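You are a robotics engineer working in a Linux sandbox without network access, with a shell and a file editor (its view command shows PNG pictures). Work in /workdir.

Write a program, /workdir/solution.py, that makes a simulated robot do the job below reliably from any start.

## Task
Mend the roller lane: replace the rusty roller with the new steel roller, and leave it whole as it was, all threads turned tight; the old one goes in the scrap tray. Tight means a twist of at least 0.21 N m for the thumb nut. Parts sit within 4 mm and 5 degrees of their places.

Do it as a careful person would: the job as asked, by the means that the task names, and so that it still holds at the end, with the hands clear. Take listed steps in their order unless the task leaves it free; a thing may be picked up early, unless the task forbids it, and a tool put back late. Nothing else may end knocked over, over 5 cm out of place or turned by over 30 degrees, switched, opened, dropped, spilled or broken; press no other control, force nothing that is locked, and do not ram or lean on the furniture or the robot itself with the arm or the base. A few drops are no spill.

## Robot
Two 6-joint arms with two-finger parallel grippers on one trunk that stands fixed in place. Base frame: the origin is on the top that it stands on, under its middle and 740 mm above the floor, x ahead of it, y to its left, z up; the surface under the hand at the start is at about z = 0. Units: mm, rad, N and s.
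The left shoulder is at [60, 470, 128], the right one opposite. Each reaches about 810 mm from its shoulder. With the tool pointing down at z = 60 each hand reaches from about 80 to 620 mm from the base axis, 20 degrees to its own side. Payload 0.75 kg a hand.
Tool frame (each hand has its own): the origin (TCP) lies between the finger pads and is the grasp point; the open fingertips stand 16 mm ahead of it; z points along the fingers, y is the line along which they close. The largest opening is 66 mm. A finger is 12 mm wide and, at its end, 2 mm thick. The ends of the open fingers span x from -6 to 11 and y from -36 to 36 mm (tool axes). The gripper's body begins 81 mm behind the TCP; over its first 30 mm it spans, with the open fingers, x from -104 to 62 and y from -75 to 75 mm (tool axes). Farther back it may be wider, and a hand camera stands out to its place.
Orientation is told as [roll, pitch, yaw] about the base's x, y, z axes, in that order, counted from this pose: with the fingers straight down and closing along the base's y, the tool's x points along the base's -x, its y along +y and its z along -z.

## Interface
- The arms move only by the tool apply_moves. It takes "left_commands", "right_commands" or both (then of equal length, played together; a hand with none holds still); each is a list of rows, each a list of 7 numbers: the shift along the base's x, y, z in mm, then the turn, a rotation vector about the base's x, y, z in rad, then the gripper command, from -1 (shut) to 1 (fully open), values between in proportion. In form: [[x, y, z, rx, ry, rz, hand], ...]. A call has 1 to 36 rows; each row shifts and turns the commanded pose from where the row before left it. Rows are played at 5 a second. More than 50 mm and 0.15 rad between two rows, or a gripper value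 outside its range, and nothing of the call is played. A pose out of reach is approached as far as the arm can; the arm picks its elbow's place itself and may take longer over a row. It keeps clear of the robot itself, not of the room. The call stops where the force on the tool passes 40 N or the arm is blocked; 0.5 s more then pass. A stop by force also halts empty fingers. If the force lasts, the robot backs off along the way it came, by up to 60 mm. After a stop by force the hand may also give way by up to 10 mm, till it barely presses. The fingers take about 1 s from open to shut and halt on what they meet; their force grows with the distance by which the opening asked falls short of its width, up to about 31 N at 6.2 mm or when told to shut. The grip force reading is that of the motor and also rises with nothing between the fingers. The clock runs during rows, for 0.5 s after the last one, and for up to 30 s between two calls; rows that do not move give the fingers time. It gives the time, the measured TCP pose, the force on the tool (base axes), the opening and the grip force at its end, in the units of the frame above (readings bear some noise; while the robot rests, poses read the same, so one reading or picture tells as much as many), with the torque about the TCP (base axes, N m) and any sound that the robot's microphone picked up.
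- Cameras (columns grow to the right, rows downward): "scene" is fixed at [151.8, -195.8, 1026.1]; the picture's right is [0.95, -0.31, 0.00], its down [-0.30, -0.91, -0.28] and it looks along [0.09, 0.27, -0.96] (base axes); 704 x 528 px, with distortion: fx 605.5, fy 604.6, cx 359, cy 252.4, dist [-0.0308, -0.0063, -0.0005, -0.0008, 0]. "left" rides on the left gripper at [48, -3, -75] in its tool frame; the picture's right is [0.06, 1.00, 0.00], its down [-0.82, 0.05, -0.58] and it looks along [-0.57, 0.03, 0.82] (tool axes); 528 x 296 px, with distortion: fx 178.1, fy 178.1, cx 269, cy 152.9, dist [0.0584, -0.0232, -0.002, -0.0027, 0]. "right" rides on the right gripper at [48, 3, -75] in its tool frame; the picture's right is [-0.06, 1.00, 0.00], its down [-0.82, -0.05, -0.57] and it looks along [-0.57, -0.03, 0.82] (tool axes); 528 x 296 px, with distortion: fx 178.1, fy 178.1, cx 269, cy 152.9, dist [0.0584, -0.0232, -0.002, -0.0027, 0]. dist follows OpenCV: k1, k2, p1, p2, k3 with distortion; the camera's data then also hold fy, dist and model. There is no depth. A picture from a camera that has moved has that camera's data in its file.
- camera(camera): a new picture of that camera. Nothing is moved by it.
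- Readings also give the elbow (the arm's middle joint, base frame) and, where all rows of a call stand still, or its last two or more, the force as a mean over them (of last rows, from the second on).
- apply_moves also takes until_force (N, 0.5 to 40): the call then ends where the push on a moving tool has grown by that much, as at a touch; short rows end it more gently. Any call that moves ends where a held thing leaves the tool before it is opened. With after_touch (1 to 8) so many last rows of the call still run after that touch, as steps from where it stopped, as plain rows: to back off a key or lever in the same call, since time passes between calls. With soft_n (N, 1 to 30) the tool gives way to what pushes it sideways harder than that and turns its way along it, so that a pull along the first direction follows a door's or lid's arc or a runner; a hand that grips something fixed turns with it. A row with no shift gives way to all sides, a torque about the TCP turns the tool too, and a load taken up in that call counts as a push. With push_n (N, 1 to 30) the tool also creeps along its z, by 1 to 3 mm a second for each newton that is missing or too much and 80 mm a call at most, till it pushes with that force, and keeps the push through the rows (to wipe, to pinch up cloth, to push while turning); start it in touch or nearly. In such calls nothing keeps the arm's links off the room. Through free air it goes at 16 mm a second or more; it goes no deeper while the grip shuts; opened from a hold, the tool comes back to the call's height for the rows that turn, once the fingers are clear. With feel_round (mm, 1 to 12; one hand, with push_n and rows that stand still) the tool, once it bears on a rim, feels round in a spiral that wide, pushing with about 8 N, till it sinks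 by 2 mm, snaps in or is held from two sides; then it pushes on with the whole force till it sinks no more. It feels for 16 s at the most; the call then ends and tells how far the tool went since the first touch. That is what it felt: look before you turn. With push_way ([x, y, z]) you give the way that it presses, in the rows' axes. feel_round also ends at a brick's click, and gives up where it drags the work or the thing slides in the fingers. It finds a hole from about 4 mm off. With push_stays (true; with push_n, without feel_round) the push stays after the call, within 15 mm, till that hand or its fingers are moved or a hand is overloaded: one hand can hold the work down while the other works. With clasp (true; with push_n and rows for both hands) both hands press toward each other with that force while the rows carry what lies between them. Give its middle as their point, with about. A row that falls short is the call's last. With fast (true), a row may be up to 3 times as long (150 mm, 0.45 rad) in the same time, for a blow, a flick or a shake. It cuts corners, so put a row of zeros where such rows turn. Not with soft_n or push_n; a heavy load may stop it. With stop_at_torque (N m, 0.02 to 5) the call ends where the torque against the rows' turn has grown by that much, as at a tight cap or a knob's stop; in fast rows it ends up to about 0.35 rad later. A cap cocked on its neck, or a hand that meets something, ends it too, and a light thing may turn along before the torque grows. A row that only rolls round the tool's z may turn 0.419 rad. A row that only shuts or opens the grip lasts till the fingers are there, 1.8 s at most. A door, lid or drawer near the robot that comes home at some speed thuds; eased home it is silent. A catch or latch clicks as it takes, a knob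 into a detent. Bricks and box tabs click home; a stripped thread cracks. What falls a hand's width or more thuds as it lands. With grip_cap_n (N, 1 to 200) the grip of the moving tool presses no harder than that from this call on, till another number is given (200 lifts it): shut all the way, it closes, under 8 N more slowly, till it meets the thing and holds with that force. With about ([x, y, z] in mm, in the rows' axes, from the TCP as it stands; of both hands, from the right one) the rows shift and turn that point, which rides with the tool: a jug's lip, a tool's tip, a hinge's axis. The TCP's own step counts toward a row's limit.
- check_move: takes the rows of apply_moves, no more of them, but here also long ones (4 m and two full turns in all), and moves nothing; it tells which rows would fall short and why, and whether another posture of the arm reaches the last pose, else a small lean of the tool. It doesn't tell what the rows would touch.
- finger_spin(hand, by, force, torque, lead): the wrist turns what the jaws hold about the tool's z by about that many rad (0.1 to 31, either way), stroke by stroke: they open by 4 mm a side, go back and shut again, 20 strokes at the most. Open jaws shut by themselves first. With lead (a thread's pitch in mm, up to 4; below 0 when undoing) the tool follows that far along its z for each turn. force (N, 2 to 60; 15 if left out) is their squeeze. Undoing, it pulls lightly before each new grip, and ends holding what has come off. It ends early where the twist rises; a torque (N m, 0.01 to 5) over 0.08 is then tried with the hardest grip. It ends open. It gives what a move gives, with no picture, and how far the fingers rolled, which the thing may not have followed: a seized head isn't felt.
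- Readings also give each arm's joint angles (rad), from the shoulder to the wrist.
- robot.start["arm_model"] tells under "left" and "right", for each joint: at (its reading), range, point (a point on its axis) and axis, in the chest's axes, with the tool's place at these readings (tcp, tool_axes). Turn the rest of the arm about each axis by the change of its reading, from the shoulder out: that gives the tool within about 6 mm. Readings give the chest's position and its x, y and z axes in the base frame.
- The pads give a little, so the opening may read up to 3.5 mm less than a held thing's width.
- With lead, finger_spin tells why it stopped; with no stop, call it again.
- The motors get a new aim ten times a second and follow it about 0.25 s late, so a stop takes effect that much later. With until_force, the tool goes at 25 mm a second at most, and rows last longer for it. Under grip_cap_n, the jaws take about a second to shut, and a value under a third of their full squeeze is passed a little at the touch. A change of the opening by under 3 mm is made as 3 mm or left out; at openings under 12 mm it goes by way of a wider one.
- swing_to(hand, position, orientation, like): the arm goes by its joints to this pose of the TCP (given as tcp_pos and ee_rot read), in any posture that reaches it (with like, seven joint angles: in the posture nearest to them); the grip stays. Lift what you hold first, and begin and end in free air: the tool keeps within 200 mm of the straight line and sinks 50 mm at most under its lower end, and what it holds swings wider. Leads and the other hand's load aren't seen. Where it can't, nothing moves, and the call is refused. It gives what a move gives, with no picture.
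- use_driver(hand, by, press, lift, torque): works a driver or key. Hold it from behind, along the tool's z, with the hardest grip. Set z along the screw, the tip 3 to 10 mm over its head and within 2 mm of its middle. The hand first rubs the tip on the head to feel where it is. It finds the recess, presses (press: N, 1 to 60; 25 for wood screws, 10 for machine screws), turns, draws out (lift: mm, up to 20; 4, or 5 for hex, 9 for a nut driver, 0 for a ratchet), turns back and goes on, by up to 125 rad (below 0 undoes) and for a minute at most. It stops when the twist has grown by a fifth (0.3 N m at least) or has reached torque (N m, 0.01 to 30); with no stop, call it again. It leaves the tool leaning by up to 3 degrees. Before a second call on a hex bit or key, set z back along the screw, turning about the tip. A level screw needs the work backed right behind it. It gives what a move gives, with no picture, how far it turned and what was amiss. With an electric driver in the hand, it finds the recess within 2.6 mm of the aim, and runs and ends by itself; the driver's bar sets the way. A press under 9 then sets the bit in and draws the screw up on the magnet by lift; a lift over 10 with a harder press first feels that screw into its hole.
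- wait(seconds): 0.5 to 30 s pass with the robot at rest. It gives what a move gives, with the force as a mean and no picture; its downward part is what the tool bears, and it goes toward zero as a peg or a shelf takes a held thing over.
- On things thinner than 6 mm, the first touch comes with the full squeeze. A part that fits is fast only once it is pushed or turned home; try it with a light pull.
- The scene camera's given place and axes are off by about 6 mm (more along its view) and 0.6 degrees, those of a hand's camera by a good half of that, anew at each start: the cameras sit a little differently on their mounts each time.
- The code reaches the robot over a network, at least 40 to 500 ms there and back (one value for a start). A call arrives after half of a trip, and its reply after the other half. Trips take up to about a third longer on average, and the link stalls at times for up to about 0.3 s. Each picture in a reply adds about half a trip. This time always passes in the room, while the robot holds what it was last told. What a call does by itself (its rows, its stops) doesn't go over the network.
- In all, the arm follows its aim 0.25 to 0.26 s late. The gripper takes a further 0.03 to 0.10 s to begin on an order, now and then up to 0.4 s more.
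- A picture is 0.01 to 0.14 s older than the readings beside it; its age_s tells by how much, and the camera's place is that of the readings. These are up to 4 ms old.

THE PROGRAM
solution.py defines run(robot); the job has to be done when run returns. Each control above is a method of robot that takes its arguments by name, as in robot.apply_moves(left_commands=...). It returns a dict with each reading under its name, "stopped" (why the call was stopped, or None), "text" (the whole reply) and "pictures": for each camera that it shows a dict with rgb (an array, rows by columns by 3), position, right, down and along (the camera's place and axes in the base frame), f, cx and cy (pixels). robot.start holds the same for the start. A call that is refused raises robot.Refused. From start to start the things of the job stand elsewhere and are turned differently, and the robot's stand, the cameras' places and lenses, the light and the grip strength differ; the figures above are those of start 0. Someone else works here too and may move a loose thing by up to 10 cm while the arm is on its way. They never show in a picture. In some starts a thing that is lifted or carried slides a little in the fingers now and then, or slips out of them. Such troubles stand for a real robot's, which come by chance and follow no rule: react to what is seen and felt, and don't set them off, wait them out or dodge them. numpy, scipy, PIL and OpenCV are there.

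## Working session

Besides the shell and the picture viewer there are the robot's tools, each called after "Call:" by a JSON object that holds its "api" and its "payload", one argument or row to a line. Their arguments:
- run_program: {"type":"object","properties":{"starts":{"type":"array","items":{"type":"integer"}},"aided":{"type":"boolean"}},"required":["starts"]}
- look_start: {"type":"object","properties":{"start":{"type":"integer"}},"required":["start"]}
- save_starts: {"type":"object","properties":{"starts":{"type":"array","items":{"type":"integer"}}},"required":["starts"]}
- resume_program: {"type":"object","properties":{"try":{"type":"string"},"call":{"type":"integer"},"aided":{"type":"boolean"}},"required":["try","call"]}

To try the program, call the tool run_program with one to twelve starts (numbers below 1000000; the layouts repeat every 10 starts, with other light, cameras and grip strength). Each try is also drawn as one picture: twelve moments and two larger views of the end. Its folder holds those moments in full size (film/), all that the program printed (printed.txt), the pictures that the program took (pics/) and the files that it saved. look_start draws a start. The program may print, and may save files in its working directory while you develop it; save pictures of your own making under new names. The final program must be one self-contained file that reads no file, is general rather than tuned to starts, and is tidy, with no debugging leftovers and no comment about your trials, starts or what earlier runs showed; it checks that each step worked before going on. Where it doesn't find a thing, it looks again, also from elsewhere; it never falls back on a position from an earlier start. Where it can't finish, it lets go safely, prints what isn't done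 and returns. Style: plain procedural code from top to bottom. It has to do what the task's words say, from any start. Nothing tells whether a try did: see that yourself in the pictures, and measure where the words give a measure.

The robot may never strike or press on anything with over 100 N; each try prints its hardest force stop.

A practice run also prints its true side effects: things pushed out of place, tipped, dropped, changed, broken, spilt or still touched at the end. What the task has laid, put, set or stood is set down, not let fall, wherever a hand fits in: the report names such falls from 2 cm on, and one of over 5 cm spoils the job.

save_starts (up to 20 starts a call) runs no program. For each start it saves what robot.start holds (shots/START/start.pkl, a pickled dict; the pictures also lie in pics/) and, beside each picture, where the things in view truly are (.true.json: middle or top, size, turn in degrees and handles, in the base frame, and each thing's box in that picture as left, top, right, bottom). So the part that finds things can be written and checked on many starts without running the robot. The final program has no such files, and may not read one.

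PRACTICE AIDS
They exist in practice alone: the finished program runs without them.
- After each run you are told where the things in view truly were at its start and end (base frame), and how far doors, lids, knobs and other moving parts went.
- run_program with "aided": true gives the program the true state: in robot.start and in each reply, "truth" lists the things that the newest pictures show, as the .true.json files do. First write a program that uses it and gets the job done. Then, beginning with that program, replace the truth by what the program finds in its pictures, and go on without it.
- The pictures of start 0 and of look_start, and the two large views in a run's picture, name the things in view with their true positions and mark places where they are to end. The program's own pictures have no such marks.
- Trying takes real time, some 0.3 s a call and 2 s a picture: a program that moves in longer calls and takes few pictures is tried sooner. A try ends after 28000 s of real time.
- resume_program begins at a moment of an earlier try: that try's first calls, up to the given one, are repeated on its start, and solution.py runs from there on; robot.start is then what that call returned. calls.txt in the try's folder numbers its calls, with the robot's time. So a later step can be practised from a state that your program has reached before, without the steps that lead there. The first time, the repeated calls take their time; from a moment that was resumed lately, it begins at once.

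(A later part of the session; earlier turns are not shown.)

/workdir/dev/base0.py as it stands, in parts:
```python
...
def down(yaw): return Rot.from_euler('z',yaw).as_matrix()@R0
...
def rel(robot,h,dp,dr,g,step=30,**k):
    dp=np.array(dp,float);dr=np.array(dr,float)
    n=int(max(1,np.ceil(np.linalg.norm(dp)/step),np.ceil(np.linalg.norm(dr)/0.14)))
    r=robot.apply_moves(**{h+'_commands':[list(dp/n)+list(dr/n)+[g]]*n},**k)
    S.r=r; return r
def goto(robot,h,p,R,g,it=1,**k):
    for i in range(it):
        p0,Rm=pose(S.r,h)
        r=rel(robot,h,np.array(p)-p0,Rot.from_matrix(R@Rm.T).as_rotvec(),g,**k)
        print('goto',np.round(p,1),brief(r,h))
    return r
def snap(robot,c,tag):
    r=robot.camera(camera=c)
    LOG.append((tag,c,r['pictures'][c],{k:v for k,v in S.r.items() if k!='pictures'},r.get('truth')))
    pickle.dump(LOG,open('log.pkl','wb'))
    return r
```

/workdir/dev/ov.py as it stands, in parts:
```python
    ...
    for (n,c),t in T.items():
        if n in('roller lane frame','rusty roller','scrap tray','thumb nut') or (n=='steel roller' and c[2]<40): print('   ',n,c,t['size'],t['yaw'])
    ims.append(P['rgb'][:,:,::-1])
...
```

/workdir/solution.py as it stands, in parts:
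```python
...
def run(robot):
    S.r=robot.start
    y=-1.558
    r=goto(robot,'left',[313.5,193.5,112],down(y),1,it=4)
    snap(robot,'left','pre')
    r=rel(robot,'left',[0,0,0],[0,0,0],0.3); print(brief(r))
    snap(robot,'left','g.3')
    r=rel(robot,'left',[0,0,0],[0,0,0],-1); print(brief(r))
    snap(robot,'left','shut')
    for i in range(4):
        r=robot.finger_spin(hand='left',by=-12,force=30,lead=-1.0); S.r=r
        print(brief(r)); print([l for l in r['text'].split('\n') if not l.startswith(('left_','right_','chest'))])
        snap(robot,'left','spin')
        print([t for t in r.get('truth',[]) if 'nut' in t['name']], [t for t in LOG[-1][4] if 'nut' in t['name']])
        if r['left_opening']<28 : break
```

View /workdir/dev/z.png

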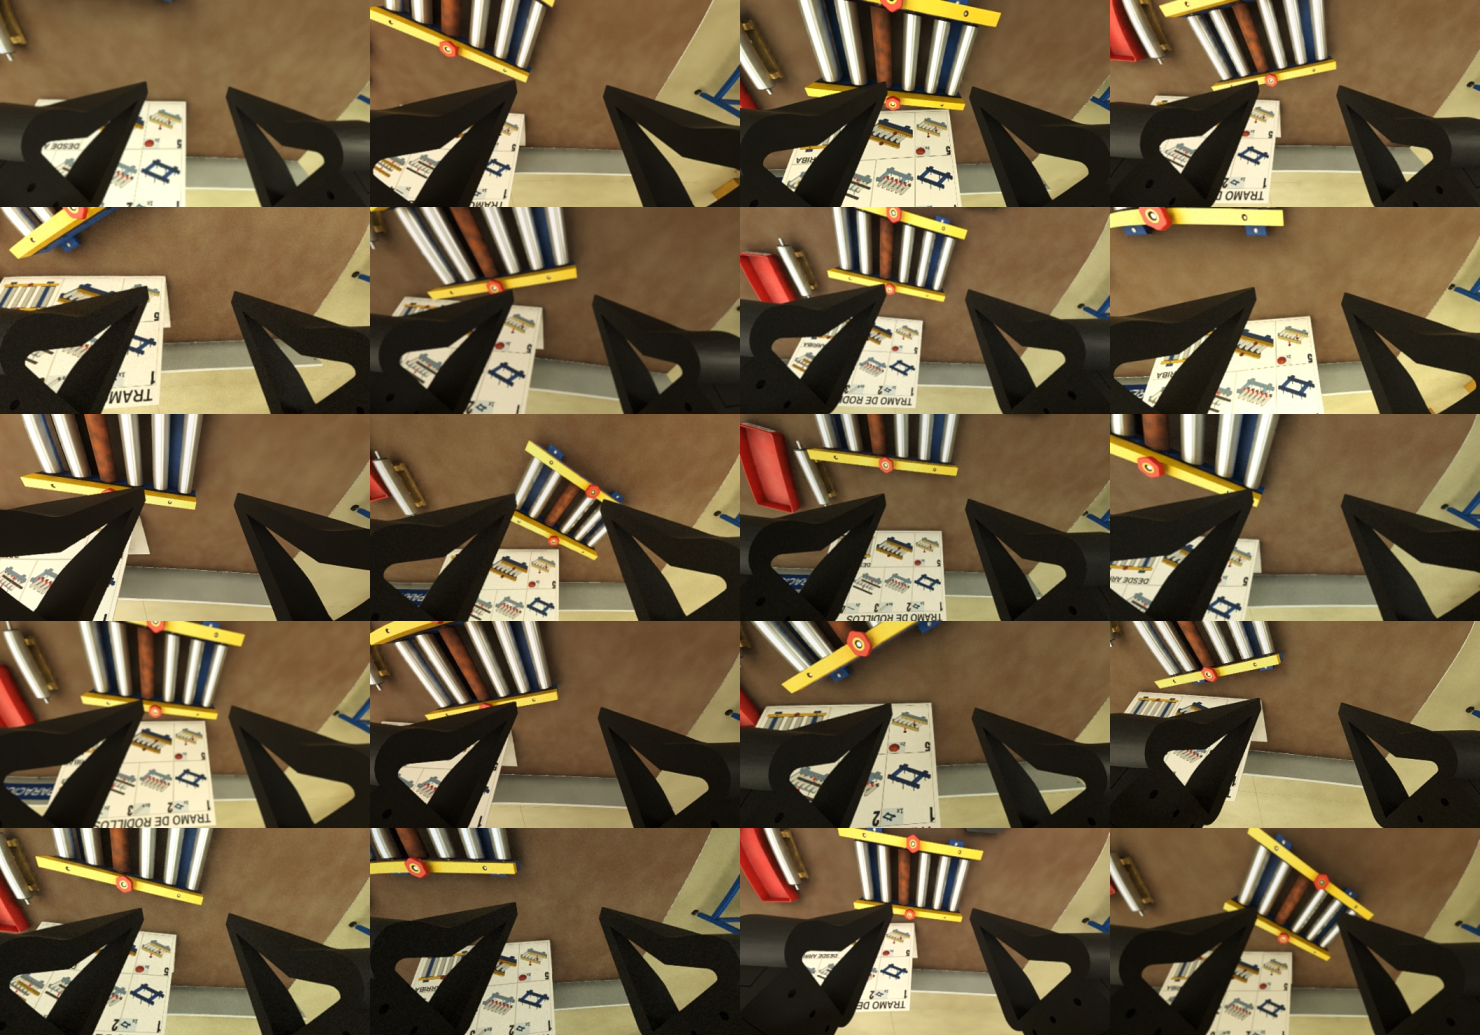

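```bash
cd /workdir; cat > dev/z.py <<'E'
import cv2, sys, numpy as np, pickle
from scipy.spatial.transform import Rotation as Rot
R0=np.diag([-1.,1,-1])
np.set_printoptions(suppress=True,precision=3,linewidth=150)
ims=[]
for s in range(0,20,2):
    d=pickle.load(open(f'shots/{s}/start.pkl','rb'))
    for h in ['left']:
        P=d['pictures'][h]
        p=np.array(d[h+'_tcp_pos']); R=Rot.from_euler('xyz',d[h+'_ee_rot']).as_matrix()@R0
        print(s,h,R.T@(P['position']-p),R.T@P['right'],R.T@P['along'])
for s,h in [(0,'left'),(8,'left'),(18,'left'),(1,'right')]:
    d=pickle.load(open(f'shots/{s}/start.pkl','rb'))
    im=d['pictures'][h]['rgb'][90:200,150:390,::-1].astype(float)
    im=(255*(im/255)**0.55).astype(np.uint8)
    ims.append(cv2.resize(im,None,fx=3.2,fy=3.2,interpolation=cv2.INTER_CUBIC))
cv2.imwrite('dev/z.png',np.vstack([np.hstack(ims[k:k+2]) for k in range(0,4,2)]))
E
python3 dev/z.py
```

```text
0 left [ 48.32   -2.431 -74.32 ] [0.058 0.998 0.   ] [-0.574  0.033  0.818]
2 left [ 48.286  -2.379 -74.168] [ 0.059  0.998 -0.001] [-0.575  0.035  0.818]
4 left [ 47.509  -3.273 -74.135] [ 0.061  0.998 -0.001] [-0.574  0.035  0.818]
6 left [ 47.283  -3.353 -73.975] [ 0.06   0.998 -0.002] [-0.574  0.036  0.818]
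8 left [ 47.603  -3.21  -74.361] [0.06  0.998 0.001] [-0.573  0.033  0.819]
10 left [ 47.386  -2.953 -74.285] [ 0.06   0.998 -0.   ] [-0.572  0.035  0.819]
12 left [ 47.245  -2.482 -74.378] [ 0.059  0.998 -0.002] [-0.573  0.035  0.819]
14 left [ 47.862  -2.372 -74.434] [0.06  0.998 0.001] [-0.574  0.034  0.818]
16 left [ 48.299  -3.278 -74.562] [0.06  0.998 0.   ] [-0.571  0.034  0.82 ]
18 left [ 48.895  -2.767 -73.75 ] [ 0.059  0.998 -0.002] [-0.573  0.035  0.819]
```

View /workdir/dev/z.png

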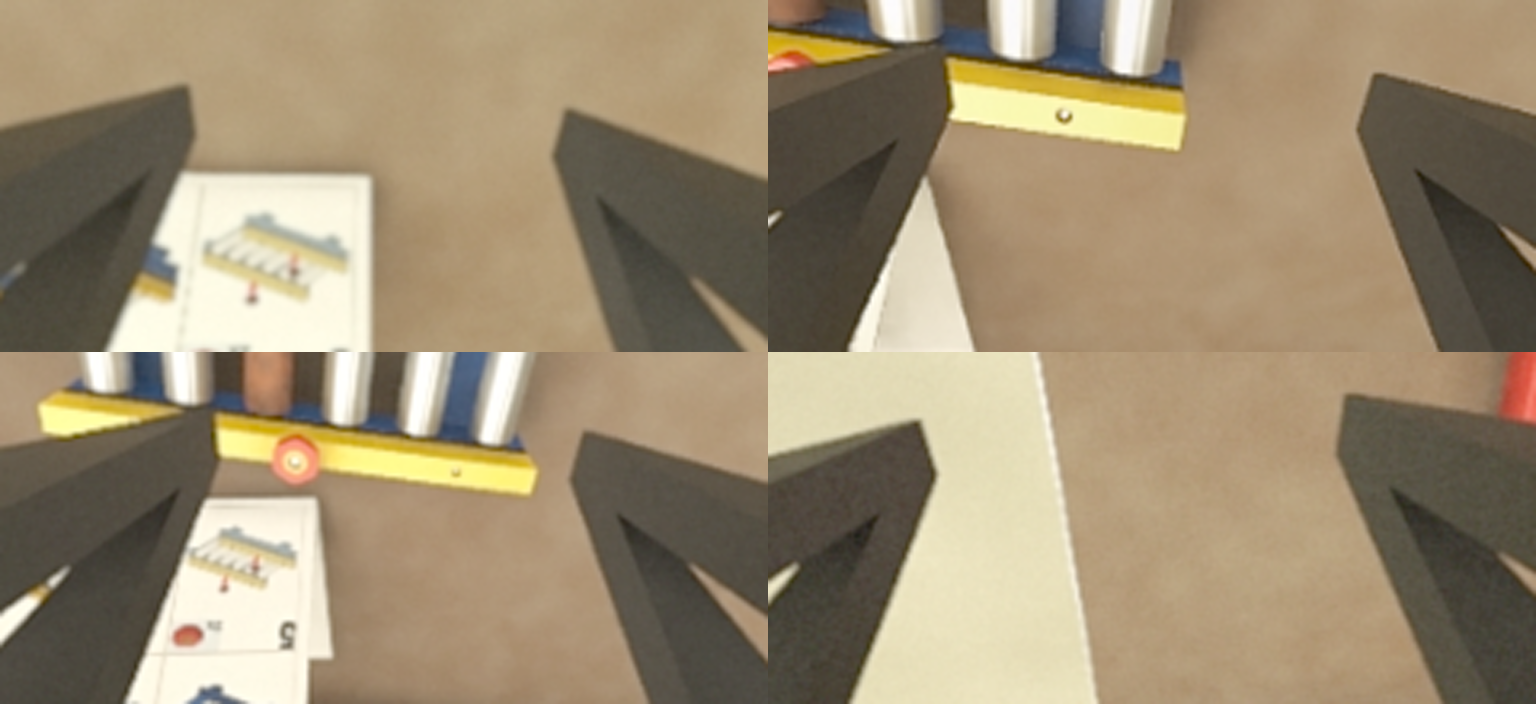

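```bash
cd /workdir; mkdir -p src; cat > src/a_geom.py <<'E'
import cv2
import numpy as np
from scipy.spatial.transform import Rotation

inv = np.linalg.inv
norm = np.linalg.norm
DEG = np.pi / 180


# ---------------------------------------------------------------- poses (4 x 4, mm)

def pose(xyz=(0, 0, 0), turn=(0, 0, 0)):
    T = np.eye(4)
    T[:3, :3] = Rotation.from_rotvec(np.asarray(turn, float)).as_matrix()
    T[:3, 3] = xyz
    return T


def flat(x, y, z, yaw=0.0):
    return pose((x, y, z), (0, 0, yaw))


def turn_of(T):
    return Rotation.from_matrix(T[:3, :3]).as_rotvec()


def yaw_of(T):
    return np.arctan2(T[1, 0], T[0, 0])


def apply(T, points):
    return np.asarray(points, float) @ T[:3, :3].T + T[:3, 3]


def wrap(angle, period=2 * np.pi):
    return (angle + period / 2) % period - period / 2


def ramp(x, low, high):
    return np.clip((x - low) / (high - low), 0, 1)

E
cat > src/c_vision.py <<'E'

# ---------------------------------------------------------------- pictures

def colour_maps(rgb):
    """How much each pixel looks like each material, from 0 to 1."""
    r, g, b = cv2.split(cv2.GaussianBlur(rgb, (0, 0), 0.6))
    warm, green, fade = (r - g) / (r + 4), (g - b) / (r + 8), (r - b) / (r + 4)
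    maps = np.zeros((8,) + r.shape, np.float32)
    maps[BLUE] = ramp((b - r) / (b + 12), 0.12, 0.35)
    maps[YELLOW] = ramp(green, 0.30, 0.40) * ramp(warm, 0.40, 0.30) * ramp(r, 80, 130)
    maps[RED] = ramp(warm, 0.36, 0.48) * ramp(green, 0.22, 0.14) * ramp(r, 45, 80)
    maps[RUST] = ramp(warm, 0.30, 0.38) * ramp(green, 0.10, 0.17) * ramp(r, 35, 60)
    maps[STEEL] = ramp(fade, 0.42, 0.28) * ramp(g, 55, 100) * (1 - maps[BLUE])
    maps[BLACK] = ramp(r, 85, 50) * ramp((r - b) / (r + 10), 0.42, 0.28) * (1 - maps[BLUE])
    maps[TABLE] = ramp((r - b) / (r + 10), 0.27, 0.38) * ramp(warm, 0.09, 0.16) * ramp(warm, 0.40, 0.32) * (1 - maps[YELLOW])
    maps[HOLE] = ramp(r, 150, 90)
    return maps


def make_view(picture):
    rgb = picture["rgb"].astype(np.float32)
    T = np.eye(4)
    T[:3, :3] = Rotation.from_matrix(np.array([picture[k] for k in ("right", "down", "along")]).T).as_matrix()
    T[:3, 3] = picture["position"]
    return {"rgb": rgb, "maps": colour_maps(rgb), "T": T, "free": np.ones(rgb.shape[:2], bool),
            "f": np.array([picture["f"], picture.get("fy", picture["f"])]),
            "c": np.array([picture["cx"], picture["cy"]]),
            "dist": np.array(picture.get("dist", np.zeros(5)), float)}


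def distort(view, xy):
    k1, k2, p1, p2, k3 = view["dist"]
    x, y = xy[..., 0], xy[..., 1]
    r2 = x * x + y * y
    q = np.minimum(r2, 3.2)
    k = 1 + q * (k1 + q * (k2 + q * k3))
    return np.stack([x * k + 2 * p1 * x * y + p2 * (r2 + 2 * x * x), y * k + p1 * (r2 + 2 * y * y) + 2 * p2 * x * y], -1)


def project(view, points):
    """Pixels of points given in the camera's frame."""
    xy = np.clip(points[..., :2] / np.maximum(points[..., 2:], 1e-3), -6, 6)
    return distort(view, xy) * view["f"] + view["c"]


def rays(view, pixels):
    """Directions in the camera's frame (z = 1) that the pixels look along."""
    goal = (np.asarray(pixels, float) - view["c"]) / view["f"]
    xy = goal.copy()
    for _ in range(8):
        xy += goal - distort(view, xy)
    return np.concatenate([xy, np.ones(xy.shape[:-1] + (1,))], -1)


def usable(view, pixels, margin=2):
    height, width = view["free"].shape
    x, y = np.round(pixels[..., 0]).astype(int), np.round(pixels[..., 1]).astype(int)
    inside = (x >= margin) & (x < width - margin) & (y >= margin) & (y < height - margin)
    return inside & view["free"][np.clip(y, 0, height - 1), np.clip(x, 0, width - 1)]


def sample(image, pixels):
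    pixels = pixels.astype(np.float32)
    return cv2.remap(image, pixels[..., 0], pixels[..., 1], cv2.INTER_LINEAR, borderMode=cv2.BORDER_REPLICATE)


def cast(things, directions):
    """Depth, material and number of the first thing that each ray meets. Poses are in the camera's frame."""
    depth = np.full(len(directions), np.inf)
    material = np.full(len(directions), TABLE)
    owner = np.full(len(directions), -1)
    for number, (body, T) in enumerate(things):
        eye = inv(T)[:3, 3]
        d = directions @ T[:3, :3]
        d[np.abs(d) < 1e-9] = 1e-9
        for axis, centre, half, stuff in body["solids"]:
            o = eye - centre
            t0, t1 = (-half - o) / d, (half - o) / d
            near, far = np.minimum(t0, t1).max(1), np.maximum(t0, t1).min(1)
            if axis is not None:
                i, j = (axis + 1) % 3, (axis + 2) % 3
                a, b = d[:, i] ** 2 + d[:, j] ** 2, o[i] * d[:, i] + o[j] * d[:, j]
                square = b * b - a * (o[i] ** 2 + o[j] ** 2 - half[i] ** 2)
                root = np.sqrt(np.maximum(square, 0))
                near = np.maximum(near, np.where(square > 0, (-b - root) / a, np.inf))
                far = np.minimum(far, (-b + root) / a)
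            hit = (near < far) & (near > 0) & (near < depth)
            depth[hit], material[hit], owner[hit] = near[hit], stuff, number
    return depth, material, owner


def outline(body, eye):
    """Points and tangents, about 1 mm apart, on a body's edges and on its cylinders' sides as seen from the eye."""
    points, tangents = [body["points"]], [body["tangents"]]
    for axis, centre, half, _ in body["solids"]:
        if axis is not None and half[axis] > 3:
            along, radius = np.eye(3)[axis], half[axis - 1]
            toward = (eye - centre) * (1 - along)
            share = min(radius / norm(toward), 1.0)
            toward = toward / norm(toward)
            for side in (-1, 1):
                rim = centre + radius * (share * toward + side * np.sqrt(1 - share ** 2) * np.cross(along, toward))
                line = rim + np.outer(np.arange(1 - half[axis], half[axis]), along)
                points.append(line)
                tangents.append(np.tile(along, (len(line), 1)))
    return np.vstack(points), np.vstack(tangents)


def expected_edges(view, body, T, others, spacing):
    """The body's edges that should show in the picture, with the materials on their two sides."""
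    points, tangents = outline(body, inv(T)[:3, 3])
    seen = apply(T, points)
    pixels = project(view, seen)
    keep = np.flatnonzero((seen[:, 2] > 15) & usable(view, pixels, 4))
    points, tangents, seen, pixels = points[keep], tangents[keep], seen[keep], pixels[keep]
    way = project(view, seen + 0.2 * tangents @ T[:3, :3].T) - pixels
    normals = way[:, ::-1] * [1, -1] / (norm(way, axis=1, keepdims=True) + 1e-9)
    things = [(body, T)] + list(others)
    keep = np.flatnonzero(cast(things, seen / seen[:, 2:])[0] > seen[:, 2] - 0.7)
    cells = np.c_[pixels[keep] // spacing, np.round(np.arctan2(*normals[keep].T) / (np.pi / 4)) % 4]
    keep = keep[np.unique(cells, axis=0, return_index=True)[1]] if len(keep) else keep
    points, pixels, normals = points[keep], pixels[keep], normals[keep]
    beside = pixels + np.array([-2.2, -0.3, 0.3, 2.2])[:, None, None] * normals
    stuff = cast(things, rays(view, beside).reshape(-1, 3))[1].reshape(4, -1)
    keep = (stuff[0] == stuff[1]) & (stuff[2] == stuff[3]) & (stuff[1] != stuff[2]) & usable(view, beside).all(0)
    keep &= CLEAR_EDGE[stuff[1], stuff[2]]
    return points[keep], pixels[keep], normals[keep], stuff[1][keep], stuff[2][keep]


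def find_edges(view, pixels, normals, before, behind, reach):
    """How far along its normal each edge truly lies, and whether it was found."""
    steps = np.arange(-reach - 3, reach + 3.01, 0.5)
    line = pixels[:, None] + steps[:, None] * normals[:, None]
    maps = np.array([sample(m, line) for m in view["maps"]])
    rows = np.arange(len(pixels))
    sign = maps[before, rows] - maps[behind, rows]
    side = normals[:, None, ::-1] * [1, -1]
    colour = sum(sample(view["rgb"], line + k * side) for k in (-0.8, 0, 0.8)) / 3
    count = len(steps) - 12
    contrast = sum(sign[:, 6 - k:6 - k + count] - sign[:, 6 + k:6 + k + count] for k in (2, 3, 4, 5)) / 4
    slope = norm(colour[:, 7:7 + count] - colour[:, 5:5 + count], axis=2)
    peak = (slope >= np.roll(slope, 1, 1)) & (slope >= np.roll(slope, -1, 1)) & usable(view, line[:, 6:6 + count])
    peak[:, [0, -1]] = False
    score = np.where(peak, np.minimum(contrast, 1.5) + 0.5 * slope / (slope + 30) - 0.35 * np.abs(steps[6:-6]) / reach, -9)
    best = np.clip(score.argmax(1), 1, count - 2)
    a, b, c = (slope[rows, best + k] for k in (-1, 0, 1))
    offset = steps[6 + best] + 0.5 * np.clip(0.5 * (a - c) / np.minimum(a - 2 * b + c, -1e-6), -1, 1)
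    return offset, peak[rows, best] & (contrast[rows, best] > 0.45) & (b > 4)


def fit(view, body, T0, pivot, spread, others=(), reaches=(10, 6, 4, 3), start=None, riders=()):
    """Refines a body's pose in the camera's frame on the picture's edges.

    T0 is the pose expected; spread is how far it may be off, along and about the axes of the frame pivot.
    others only hide things where they are; riders hide things and move with the body.
    """
    spread = np.asarray(spread, float)
    back = inv(pivot)
    first = back @ (T0 if start is None else start) @ inv(T0) @ pivot
    x = np.r_[first[:3, 3], turn_of(first)]

    def placed(values):
        return pivot @ pose(values[:3], values[3:]) @ back @ T0

    result = {"T": T0, "share": 0.0, "count": 0, "sigma": spread}
    for reach in reaches:
        T = placed(x)
        hiders = list(others) + [(rider, T @ at) for rider, at in riders]
        points, pixels, normals, before, behind = expected_edges(view, body, T, hiders, body["spacing"])
        if len(points) < 8:
            return result
        offset, found = find_edges(view, pixels, normals, before, behind, reach)
        if found.sum() < 8:
            return result
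        points, normals = points[found], normals[found]
        goal = (pixels[found] * normals).sum(1) + offset[found]

        def misses(values):
            return (project(view, apply(placed(values), points)) * normals).sum(1) - goal

        for width in np.geomspace(reach, max(0.25 * reach, 0.6), 5):
            miss = misses(x)
            J = np.array([(misses(x + step) - miss) / step.sum() for step in np.diag([1e-2] * 3 + [1e-4] * 3)]).T
            weight = 0.4 / (1 + (miss / width) ** 2) ** 2
            H = J.T @ (J * weight[:, None]) + np.diag(spread ** -2)
            x = x - np.linalg.solve(H, J.T @ (weight * miss) + x / spread ** 2)
        good = np.abs(misses(x)) < 1.2
        result = {"T": placed(x), "share": good.sum() / len(found), "count": int(good.sum()), "sigma": np.sqrt(np.diag(inv(H)))}
    return result

E
cat > src/b_model.py <<'E'

# ---------------------------------------------------------------- the things, in mm
# The lane's frame: x along the bars, y along the rollers, z up from the bench.

TABLE, BLUE, YELLOW, RED, RUST, STEEL, BLACK, HOLE = range(8)
CLEAR_EDGE = np.ones((8, 8), bool)

SIDE_Y = 85.5
SLOTS = 55.0 * (np.arange(6) - 2.5)
AXLE_Z, FRAME_TOP, PIN_X = 45.0, 50.0, 110.0


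def box(centre, size, stuff):
    return None, np.array(centre, float), np.array(size, float) / 2, stuff


def rod(axis, centre, diameter, length, stuff):
    half = np.full(3, diameter / 2)
    half[axis] = length / 2
    return axis, np.array(centre, float), half, stuff


def make_body(solids, spacing=4):
    """A body is a list of boxes and rods, with points along their sharp edges."""
    points, tangents = [], []
    for axis, centre, half, _ in solids:
        for k in range(3) if axis is None else [axis]:
            along, u, v = np.roll(np.eye(3), -k, 0)
            if axis is None:
                steps = np.arange(0.5 - half[k], half[k], 1.0)
                for a, b in ((-1, -1), (-1, 1), (1, -1), (1, 1)):
                    points.append(centre + half * (a * u + b * v) + np.outer(steps, along))
                    tangents.append(np.tile(along, (len(steps), 1)))
            else:
                angles = np.linspace(0, 2 * np.pi, max(24, int(6 * half[k - 1])), endpoint=False)[:, None]
                for end in (-1, 1):
                    points.append(centre + half * (end * along + np.cos(angles) * u + np.sin(angles) * v))
                    tangents.append(np.cos(angles) * v - np.sin(angles) * u)
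    return {"solids": solids, "points": np.vstack(points), "tangents": np.vstack(tangents), "spacing": spacing}


def shifted(solids, offset):
    return [(axis, centre + offset, half, stuff) for axis, centre, half, stuff in solids]


def roller_solids(stuff, length=146):
    return [rod(1, (0, 0, 0), 32, length, stuff), rod(1, (0, 0, 0), 8, 184, STEEL)]


def bar_solids(height, stuff):
    return [box((0, 0, 0), (330, 18, height), stuff)]


def frame_solids():
    solids = []
    for y in (-SIDE_Y, SIDE_Y):
        solids.append(box((0, y, 30), (330, 18, 40), BLUE))
    for x in (-PIN_X, PIN_X):
        solids.append(box((x, 0, 5), (36, 221, 10), BLUE))
    return solids


def lane_body(rusty):
    solids = frame_solids()
    for k, x in enumerate(SLOTS):
        solids += shifted(roller_solids(RUST if k == rusty else STEEL), (x, 0, AXLE_Z))
    for y in (-SIDE_Y, SIDE_Y):
        solids += shifted(bar_solids(12, BLACK), (0, y, 56)) + shifted(bar_solids(26, YELLOW), (0, y, 75))
        solids.append(rod(2, (0, y, 96), 29, 16, RED))
    return make_body(solids)

E
cat > dev/v.py <<'E'
import sys,pickle,json,time,glob,os
sys.path.insert(0,'/workdir')
for f in sorted(glob.glob('/workdir/src/[a-y]*.py')): exec(compile(open(f).read(),f,'exec'))
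np.set_printoptions(suppress=True,precision=2,linewidth=170)
def overlay(view,things,sc=2.5,crop=None,text='',gamma=0.8,reach=3,others=()):
    im=(255*(view['rgb'][:,:,::-1]/255)**gamma).astype(np.uint8)
    im=cv2.resize(im,None,fx=sc,fy=sc,interpolation=cv2.INTER_CUBIC)
    for i,(b,T) in enumerate(things):
        pts,px,n,a,c=expected_edges(view,b,T,[t for j,t in enumerate(things) if j!=i]+list(others),b['spacing'])
        if len(px)==0: continue
        off,ok=find_edges(view,px,n,a,c,reach)
        for p,nn,o,k in zip(px,n,off,ok):
            q=tuple(((p+0.5)*sc*16-8).astype(int))
            cv2.circle(im,q,18,(0,255,0) if k and abs(o)<1 else ((255,255,0) if k else (255,0,255)),-1,cv2.LINE_AA,4)
    if crop: im=im[int(crop[1]*sc):int(crop[3]*sc),int(crop[0]*sc):int(crop[2]*sc)].copy()
    cv2.putText(im,text,(4,im.shape[0]-6),0,0.5,(255,255,255),1)
    return im
def sheet(ims,cols,out='/workdir/dev/z.png'):
    H=max(i.shape[0] for i in ims);W=max(i.shape[1] for i in ims)
    ims=[cv2.copyMakeBorder(i,0,H-i.shape[0],0,W-i.shape[1],cv2.BORDER_CONSTANT) for i in ims]
    while len(ims)%cols: ims.append(np.zeros_like(ims[0]))
    cv2.imwrite(out,np.vstack([np.hstack(ims[k:k+cols]) for k in range(0,len(ims),cols)]))
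def start(s): return pickle.load(open(f'/workdir/shots/{s}/start.pkl','rb'))
def truth(s):
    T={}
    for c in ['scene','left','right']:
        for t in json.load(open(f'/workdir/shots/{s}/pics/000_{c}.true.json'))['things']:
            if 'centre' in t: T[(t['name'],tuple(t['centre']))]=t
    return list(T.values())
def true_lane(s):
    T=truth(s); t=[t for t in T if t['name']=='roller lane frame'][0]
    n=np.array([t['centre'] for t in T if t['name']=='steel roller' and t['centre'][2]>40]); n=n[np.argsort(-n[:,1])]
    d=n[-1]-n[0]
    return flat(*t['centre'][:2],0,np.arctan2(d[1],d[0]))
def vec(T): return np.r_[T[:3,3],turn_of(T)/DEG]
E
cat > dev/t1.py <<'E'
exec(open('/workdir/dev/v.py').read())
B=lane_body(3); ims=[]
for s in [6,14]:
    v=make_view(start(s)['pictures']['scene']); L=true_lane(s); T0=inv(v['T'])@L
    t=time.time(); r=fit(v,B,T0,T0,[10,10,10,.01,.01,.01]); print(time.time()-t,r['share'],r['count'],vec(inv(T0)@r['T']))
    c=project(v,apply(r['T'],[0,0,50]))
    ims.append(overlay(v,[(B,r['T'])],3,[c[0]-130,c[1]-110,c[0]+130,c[1]+110]))
sheet(ims,2)
E
python3 dev/t1.py
```

```text
0.23414087295532227 0.6877897990726429 445 [ 9.62  1.14  0.15  0.41 -0.13 -0.06]
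0.23283791542053223 0.6575931232091691 459 [  4.55   0.35 -16.39   0.03   0.2    0.59]
```

View /workdir/dev/z.png

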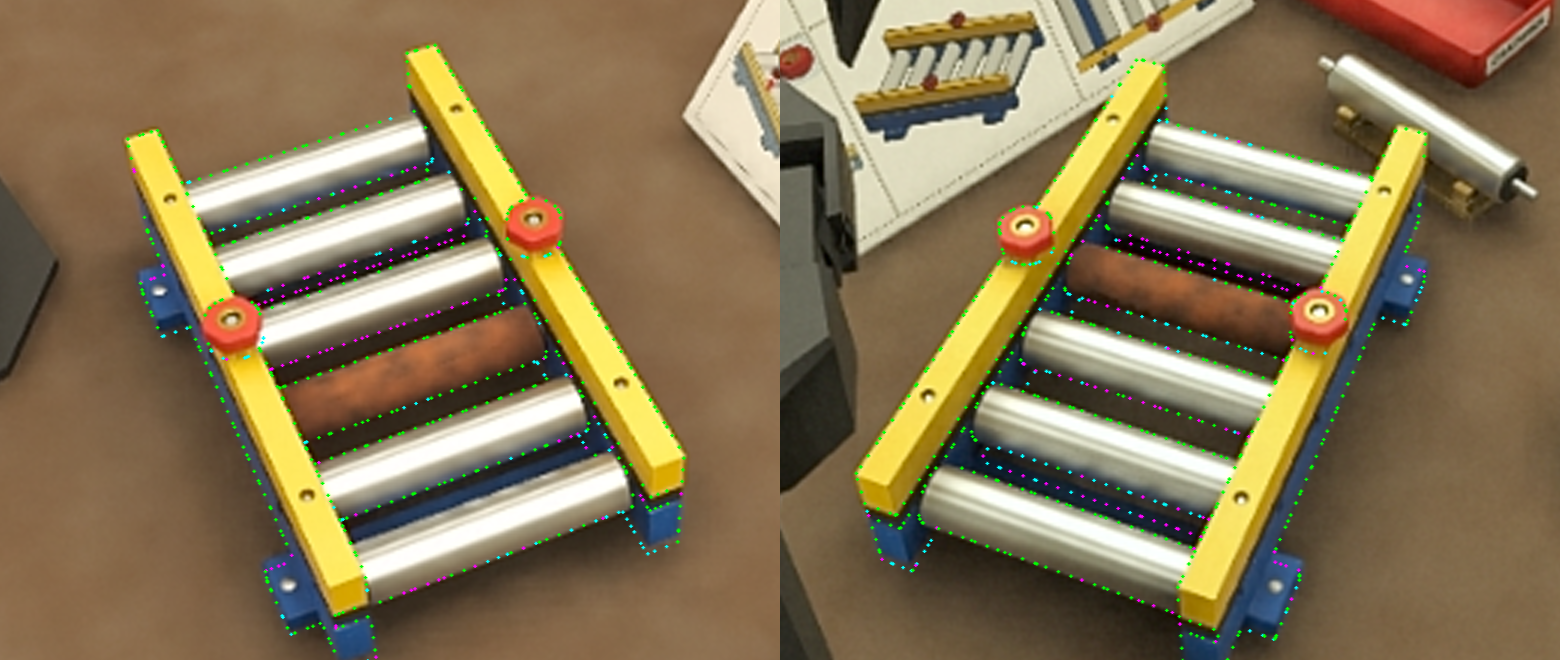

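```bash
cd /workdir; cat > dev/t2.py <<'E'
exec(open('/workdir/dev/v.py').read())
from scipy.optimize import least_squares
R0=np.diag([-1.,1,-1])
def tool(r,h):
    T=np.eye(4); T[:3,:3]=Rotation.from_euler('xyz',r[h+'_ee_rot']).as_matrix()@R0; T[:3,3]=r[h+'_tcp_pos']; return T
data=[];M={'left':[],'right':[]}
for s in range(20):
    d=start(s)
    for h in ['left','right']:
        v=make_view(d['pictures'][h]); M[h].append(inv(tool(d,h))@v['T']); data.append((v,66.,(s,h)))
Mn={h:pose(np.mean([m[:3,3] for m in M[h]],0),Rotation.from_matrix([m[:3,:3] for m in M[h]]).mean().as_rotvec()) for h in M}
print({h:vec(Mn[h]) for h in Mn})
L=pickle.load(open('runs/004_start7/log.pkl','rb'))
for i in [0,1]: data.append((make_view(L[i][2]),L[i][3]['left_opening'],(7,'left')))
def corners(sh,o,side):
    xa,ya,za,xb,zb,dx,dy,cx=sh
    A=np.array([xa,ya,za]);B=np.array([xb,0,zb])
    D=A+35*np.array([dx,dy,-1]); C=B+40*np.array([cx,0,-1])
    P=np.array([D,A,B,C])+[0,o/2,0]; P[:,1]*=side; return P
def pts(sh,o):
    out=[];tg=[];sg=[]
    for side in (-1,1):
        P=corners(sh,o,side)
        for k,n in enumerate((14,6,14)):
            t=np.linspace(0.05,0.92,n) if k==0 else (np.linspace(.25,.75,n) if k==1 else np.linspace(.08,.95,n))
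            out.append(P[k]+t[:,None]*(P[k+1]-P[k])); tg.append(np.tile(P[k+1]-P[k],(n,1))); sg+= [side]*n
    return np.vstack(out),np.vstack(tg),np.array(sg)
def meas(v,Tc,sh,o,reach):
    P,tg,sg=pts(sh,o); Ti=inv(Tc); px=project(v,apply(Ti,P)); w=project(v,apply(Ti,P+0.01*tg))-px
    n=w[:,::-1]*[1,-1]/norm(w,axis=1,keepdims=True)*-sg[:,None]
    st=np.arange(-reach-1,reach+1.01,0.5); g=sample(v['rgb'][:,:,0],px[:,None]+st[:,None]*n[:,None])
    sl=(g[:,4:]-g[:,:-4]); sc=sl/(g[:,4:]+g[:,:-4]+30)*(g[:,:-4]<80)
    b=np.clip(sc.argmax(1),2,sl.shape[1]-3); r=np.arange(len(b))
    for _ in range(2): b=np.clip(b+np.array([sl[r,b-1],sl[r,b],sl[r,b+1]]).argmax(0)-1,1,sl.shape[1]-2)
    a,bb,c=sl[r,b-1],sl[r,b],sl[r,b+1]
    off=st[b+2]+0.5*np.clip(0.5*(a-c)/np.minimum(a-2*bb+c,-1e-6),-1,1)
    return n,(px*n).sum(1)+off,bb>20
sh=np.array([7,1,16,-6,16,.25,.45,-.3])
keys=sorted(set(k for _,_,k in data)); X={k:np.zeros(6) for k in keys}
sp=np.array([2,2,2,.004,.004,.004])
def cam(k,x): return pose(x[:3])@Mn[k[1]]@pose((0,0,0),x[3:])
for reach in (16,12,8,5,3,3,3):
    ms=[meas(v,cam(k,X[k]),sh,o,reach) for v,o,k in data]
    def res(z):
        out=[]
        for (v,o,k),(n,g,ok) in zip(data,ms):
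            i=keys.index(k); x=z[8+6*i:14+6*i]
            out.append(((project(v,apply(inv(cam(k,x)),pts(z[:8],o)[0]))*n).sum(1)-g)*ok)
        out.append((z[8:].reshape(-1,6)/sp).ravel()*0.5)
        return np.concatenate(out)
    from scipy.sparse import lil_matrix
    S=lil_matrix((68*len(data)+6*len(keys),8+6*len(keys)))
    for j,(v,o,k) in enumerate(data):
        i=keys.index(k); S[68*j:68*j+68,:8]=1; S[68*j:68*j+68,8+6*i:14+6*i]=1
    for j in range(6*len(keys)): S[68*len(data)+j,8+j]=1
    r=least_squares(res,np.r_[sh,np.concatenate([X[k] for k in keys])],loss='soft_l1',f_scale=max(.4,reach/8),jac_sparsity=S,x_scale='jac',max_nfev=25)
    sh=r.x[:8]; X={k:r.x[8+6*i:14+6*i] for i,k in enumerate(keys)}
    print(reach,np.round(sh,3),np.median(np.abs(r.fun)),np.percentile(np.abs(r.fun),90))
A=np.array([X[k] for k in keys]); print(A.mean(0),A.std(0)[:3],A.std(0)[3:]/DEG); print(X[(7,'left')]); print(np.abs(A).max(0))
print(list(np.round(sh,3)))
ims=[]
for v,o,k in [data[0],data[16],data[-1],data[3]]:
    im=cv2.resize((255*(v['rgb'][:,:,::-1]/255)**.6).astype(np.uint8),None,fx=1.4,fy=1.4)
    for p in project(v,apply(inv(cam(k,X[k])),pts(sh,o)[0])): cv2.circle(im,tuple(((p+.5)*1.4).astype(int)),1,(0,255,0),-1)
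    ims.append(im)
sheet(ims,2)
E
python3 dev/t2.py
```

```text
{'left': array([ 47.77,  -3.04, -74.2 , -28.08, -26.43,  83.65]), 'right': array([ 47.85,   2.48, -75.05, -26.9 , -28.5 ,  90.22])}
16 [13.7  -4.34  4.51 -1.45 12.35  0.12  0.82 -0.16] 0.20011365476030818 0.8496979151263702
12 [11.37 -1.98 10.12 -1.12 16.1   0.26  0.2  -0.17] 0.14716703470944736 0.4929696580289189
8 [10.54 -1.29 11.8  -1.31 15.52  0.22  0.36 -0.17] 0.11845563278393456 0.40449198067287995
5 [ 9.55 -0.46 14.23 -1.32 15.49  0.24  0.31 -0.17] 0.10717830860946975 0.37465463226212137
3 [ 9.76 -0.69 13.66 -1.38 15.57  0.23  0.35 -0.17] 0.09977076080600966 0.34567758306315
3 [ 9.76 -0.66 13.7  -1.36 15.55  0.23  0.35 -0.17] 0.09950653623533867 0.34542190791164984
3 [ 9.78 -0.69 13.65 -1.36 15.56  0.23  0.35 -0.17] 0.09654477083028468 0.34528655855454815
[-0.13  0.15  0.33 -0.   -0.   -0.  ] [2.43 1.7  3.93] [0.24 0.32 0.23]
[-1.22  0.06  4.    0.   -0.   -0.  ]
[5.66 3.81 7.69 0.01 0.02 0.01]
[np.float64(9.78), np.float64(-0.686), np.float64(13.651), np.float64(-1.365), np.float64(15.558), np.float64(0.225), np.float64(0.35), np.float64(-0.168)]
```

View /workdir/dev/z.png

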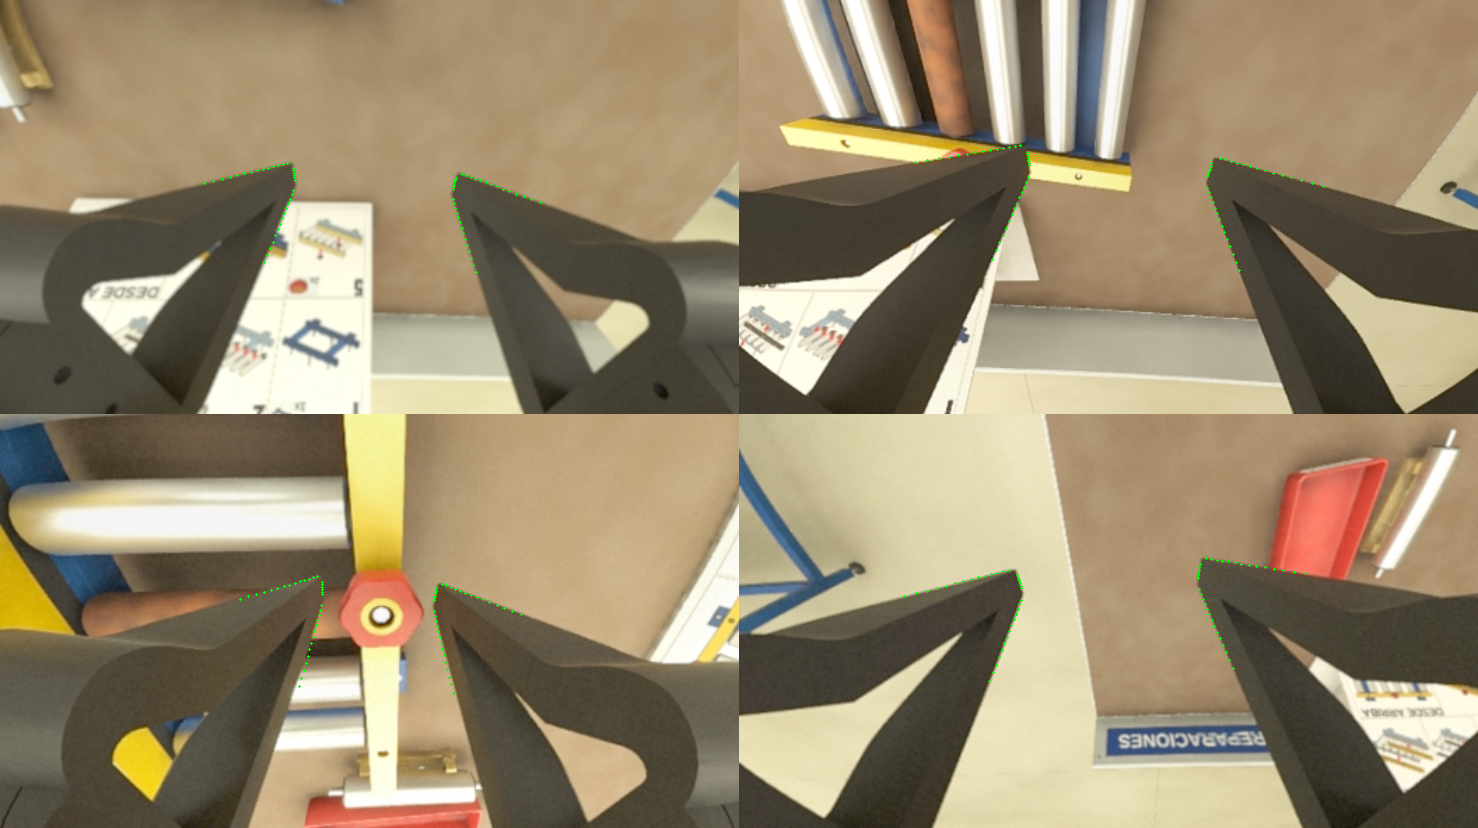

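```bash
cd /workdir; cat >> dev/base0.py <<'E'
def chain(model,q):
    T=np.eye(4); ax=[];pt=[]
    for i in range(7):
        a=np.array(model['axis'][i]);p=np.array(model['point'][i])
        if i==2: continue
        ax.append(T[:3,:3]@a); pt.append(T[:3,:3]@p+T[:3,3])
        S_=np.eye(4); S_[:3,:3]=Rot.from_rotvec(a/np.linalg.norm(a)*(q[i]-model['at'][i])).as_matrix(); S_[:3,3]=p-S_[:3,:3]@p; T=T@S_
    tcp=T[:3,:3]@np.array(model['tcp'])+T[:3,3]
    J=np.array([np.r_[np.cross(a,tcp-p),a] for a,p in zip(ax,pt)]).T
    return tcp,J
E
cat dev/base0.py > solution.py; cat >> solution.py <<'E'
def run(robot):
    S.r=robot.start
    fr=[t for t in robot.start['truth'] if t['name']=='roller lane frame'][0]
    c=np.array(fr['centre'][:2]+[0.]); a=np.radians(fr['yaw']); u=np.array([np.cos(a),np.sin(a),0]); v=np.array([-np.sin(a),np.cos(a),0])
    snap(robot,'scene','scene')
    goto(robot,'left',[300,560,200],down(0),1,it=1)
    for g in [1,0.4,-0.1,-0.5,-0.8]:
        r=robot.apply_moves(left_commands=[[0,0,0,0,0,0,g]]*3,right_commands=[[0,0,0,0,0,0,g]]*3); S.r=r
        snap(robot,'left','finger'); snap(robot,'right','finger')
    goto(robot,'left',c+[0,0,280],down(a+np.pi/2),1,it=2); snap(robot,'left','lane')
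    goto(robot,'left',c-60*v+[0,0,200],down(a+np.pi/2),1,it=2); snap(robot,'left','lane')
    for side in (-1,1):
        n=c+side*85.5*v
        goto(robot,'left',n+[0,0,200],down(a),1,it=2); snap(robot,'left','lane')
        for dy in (0,1.5,3.1,4.2,0,-0.8):
            p0,Rm=pose(S.r,'left')
            cur=Rot.from_matrix(Rm@R0).as_euler('xyz')[2]
            last=getattr(S,'dy',0)
            rel(robot,'left',[0,0,0],[0,0,dy-last],1); S.dy=dy
            goto(robot,'left',n+[0,0,140],down(a+dy),1,it=2); snap(robot,'left','lane')
        rel(robot,'left',[0,0,60],[0,0,0.8],1); S.dy=0
    goto(robot,'left',n+[0,0,140],down(a),1,it=2); snap(robot,'left','lane')
    model=robot.start['arm_model']['left']; rec=[]
    for j in range(6):
        J=chain(model,S.r['left_joint angles'])[1]
        step=0.006 if j<3 else 0.012
        for k,d in enumerate([1]*4+[-1]*8+[1]*4):
            dx=J[:,j]*step*d
            r=rel(robot,'left',dx[:3],dx[3:],1); rec.append((j,d*step,{k:v for k,v in r.items() if k!='pictures'}))
            if k in (3,11): snap(robot,'left',f'j{j}')
    pickle.dump((model,rec),open('rec.pkl','wb'))
E
```

```text
(no output)
```

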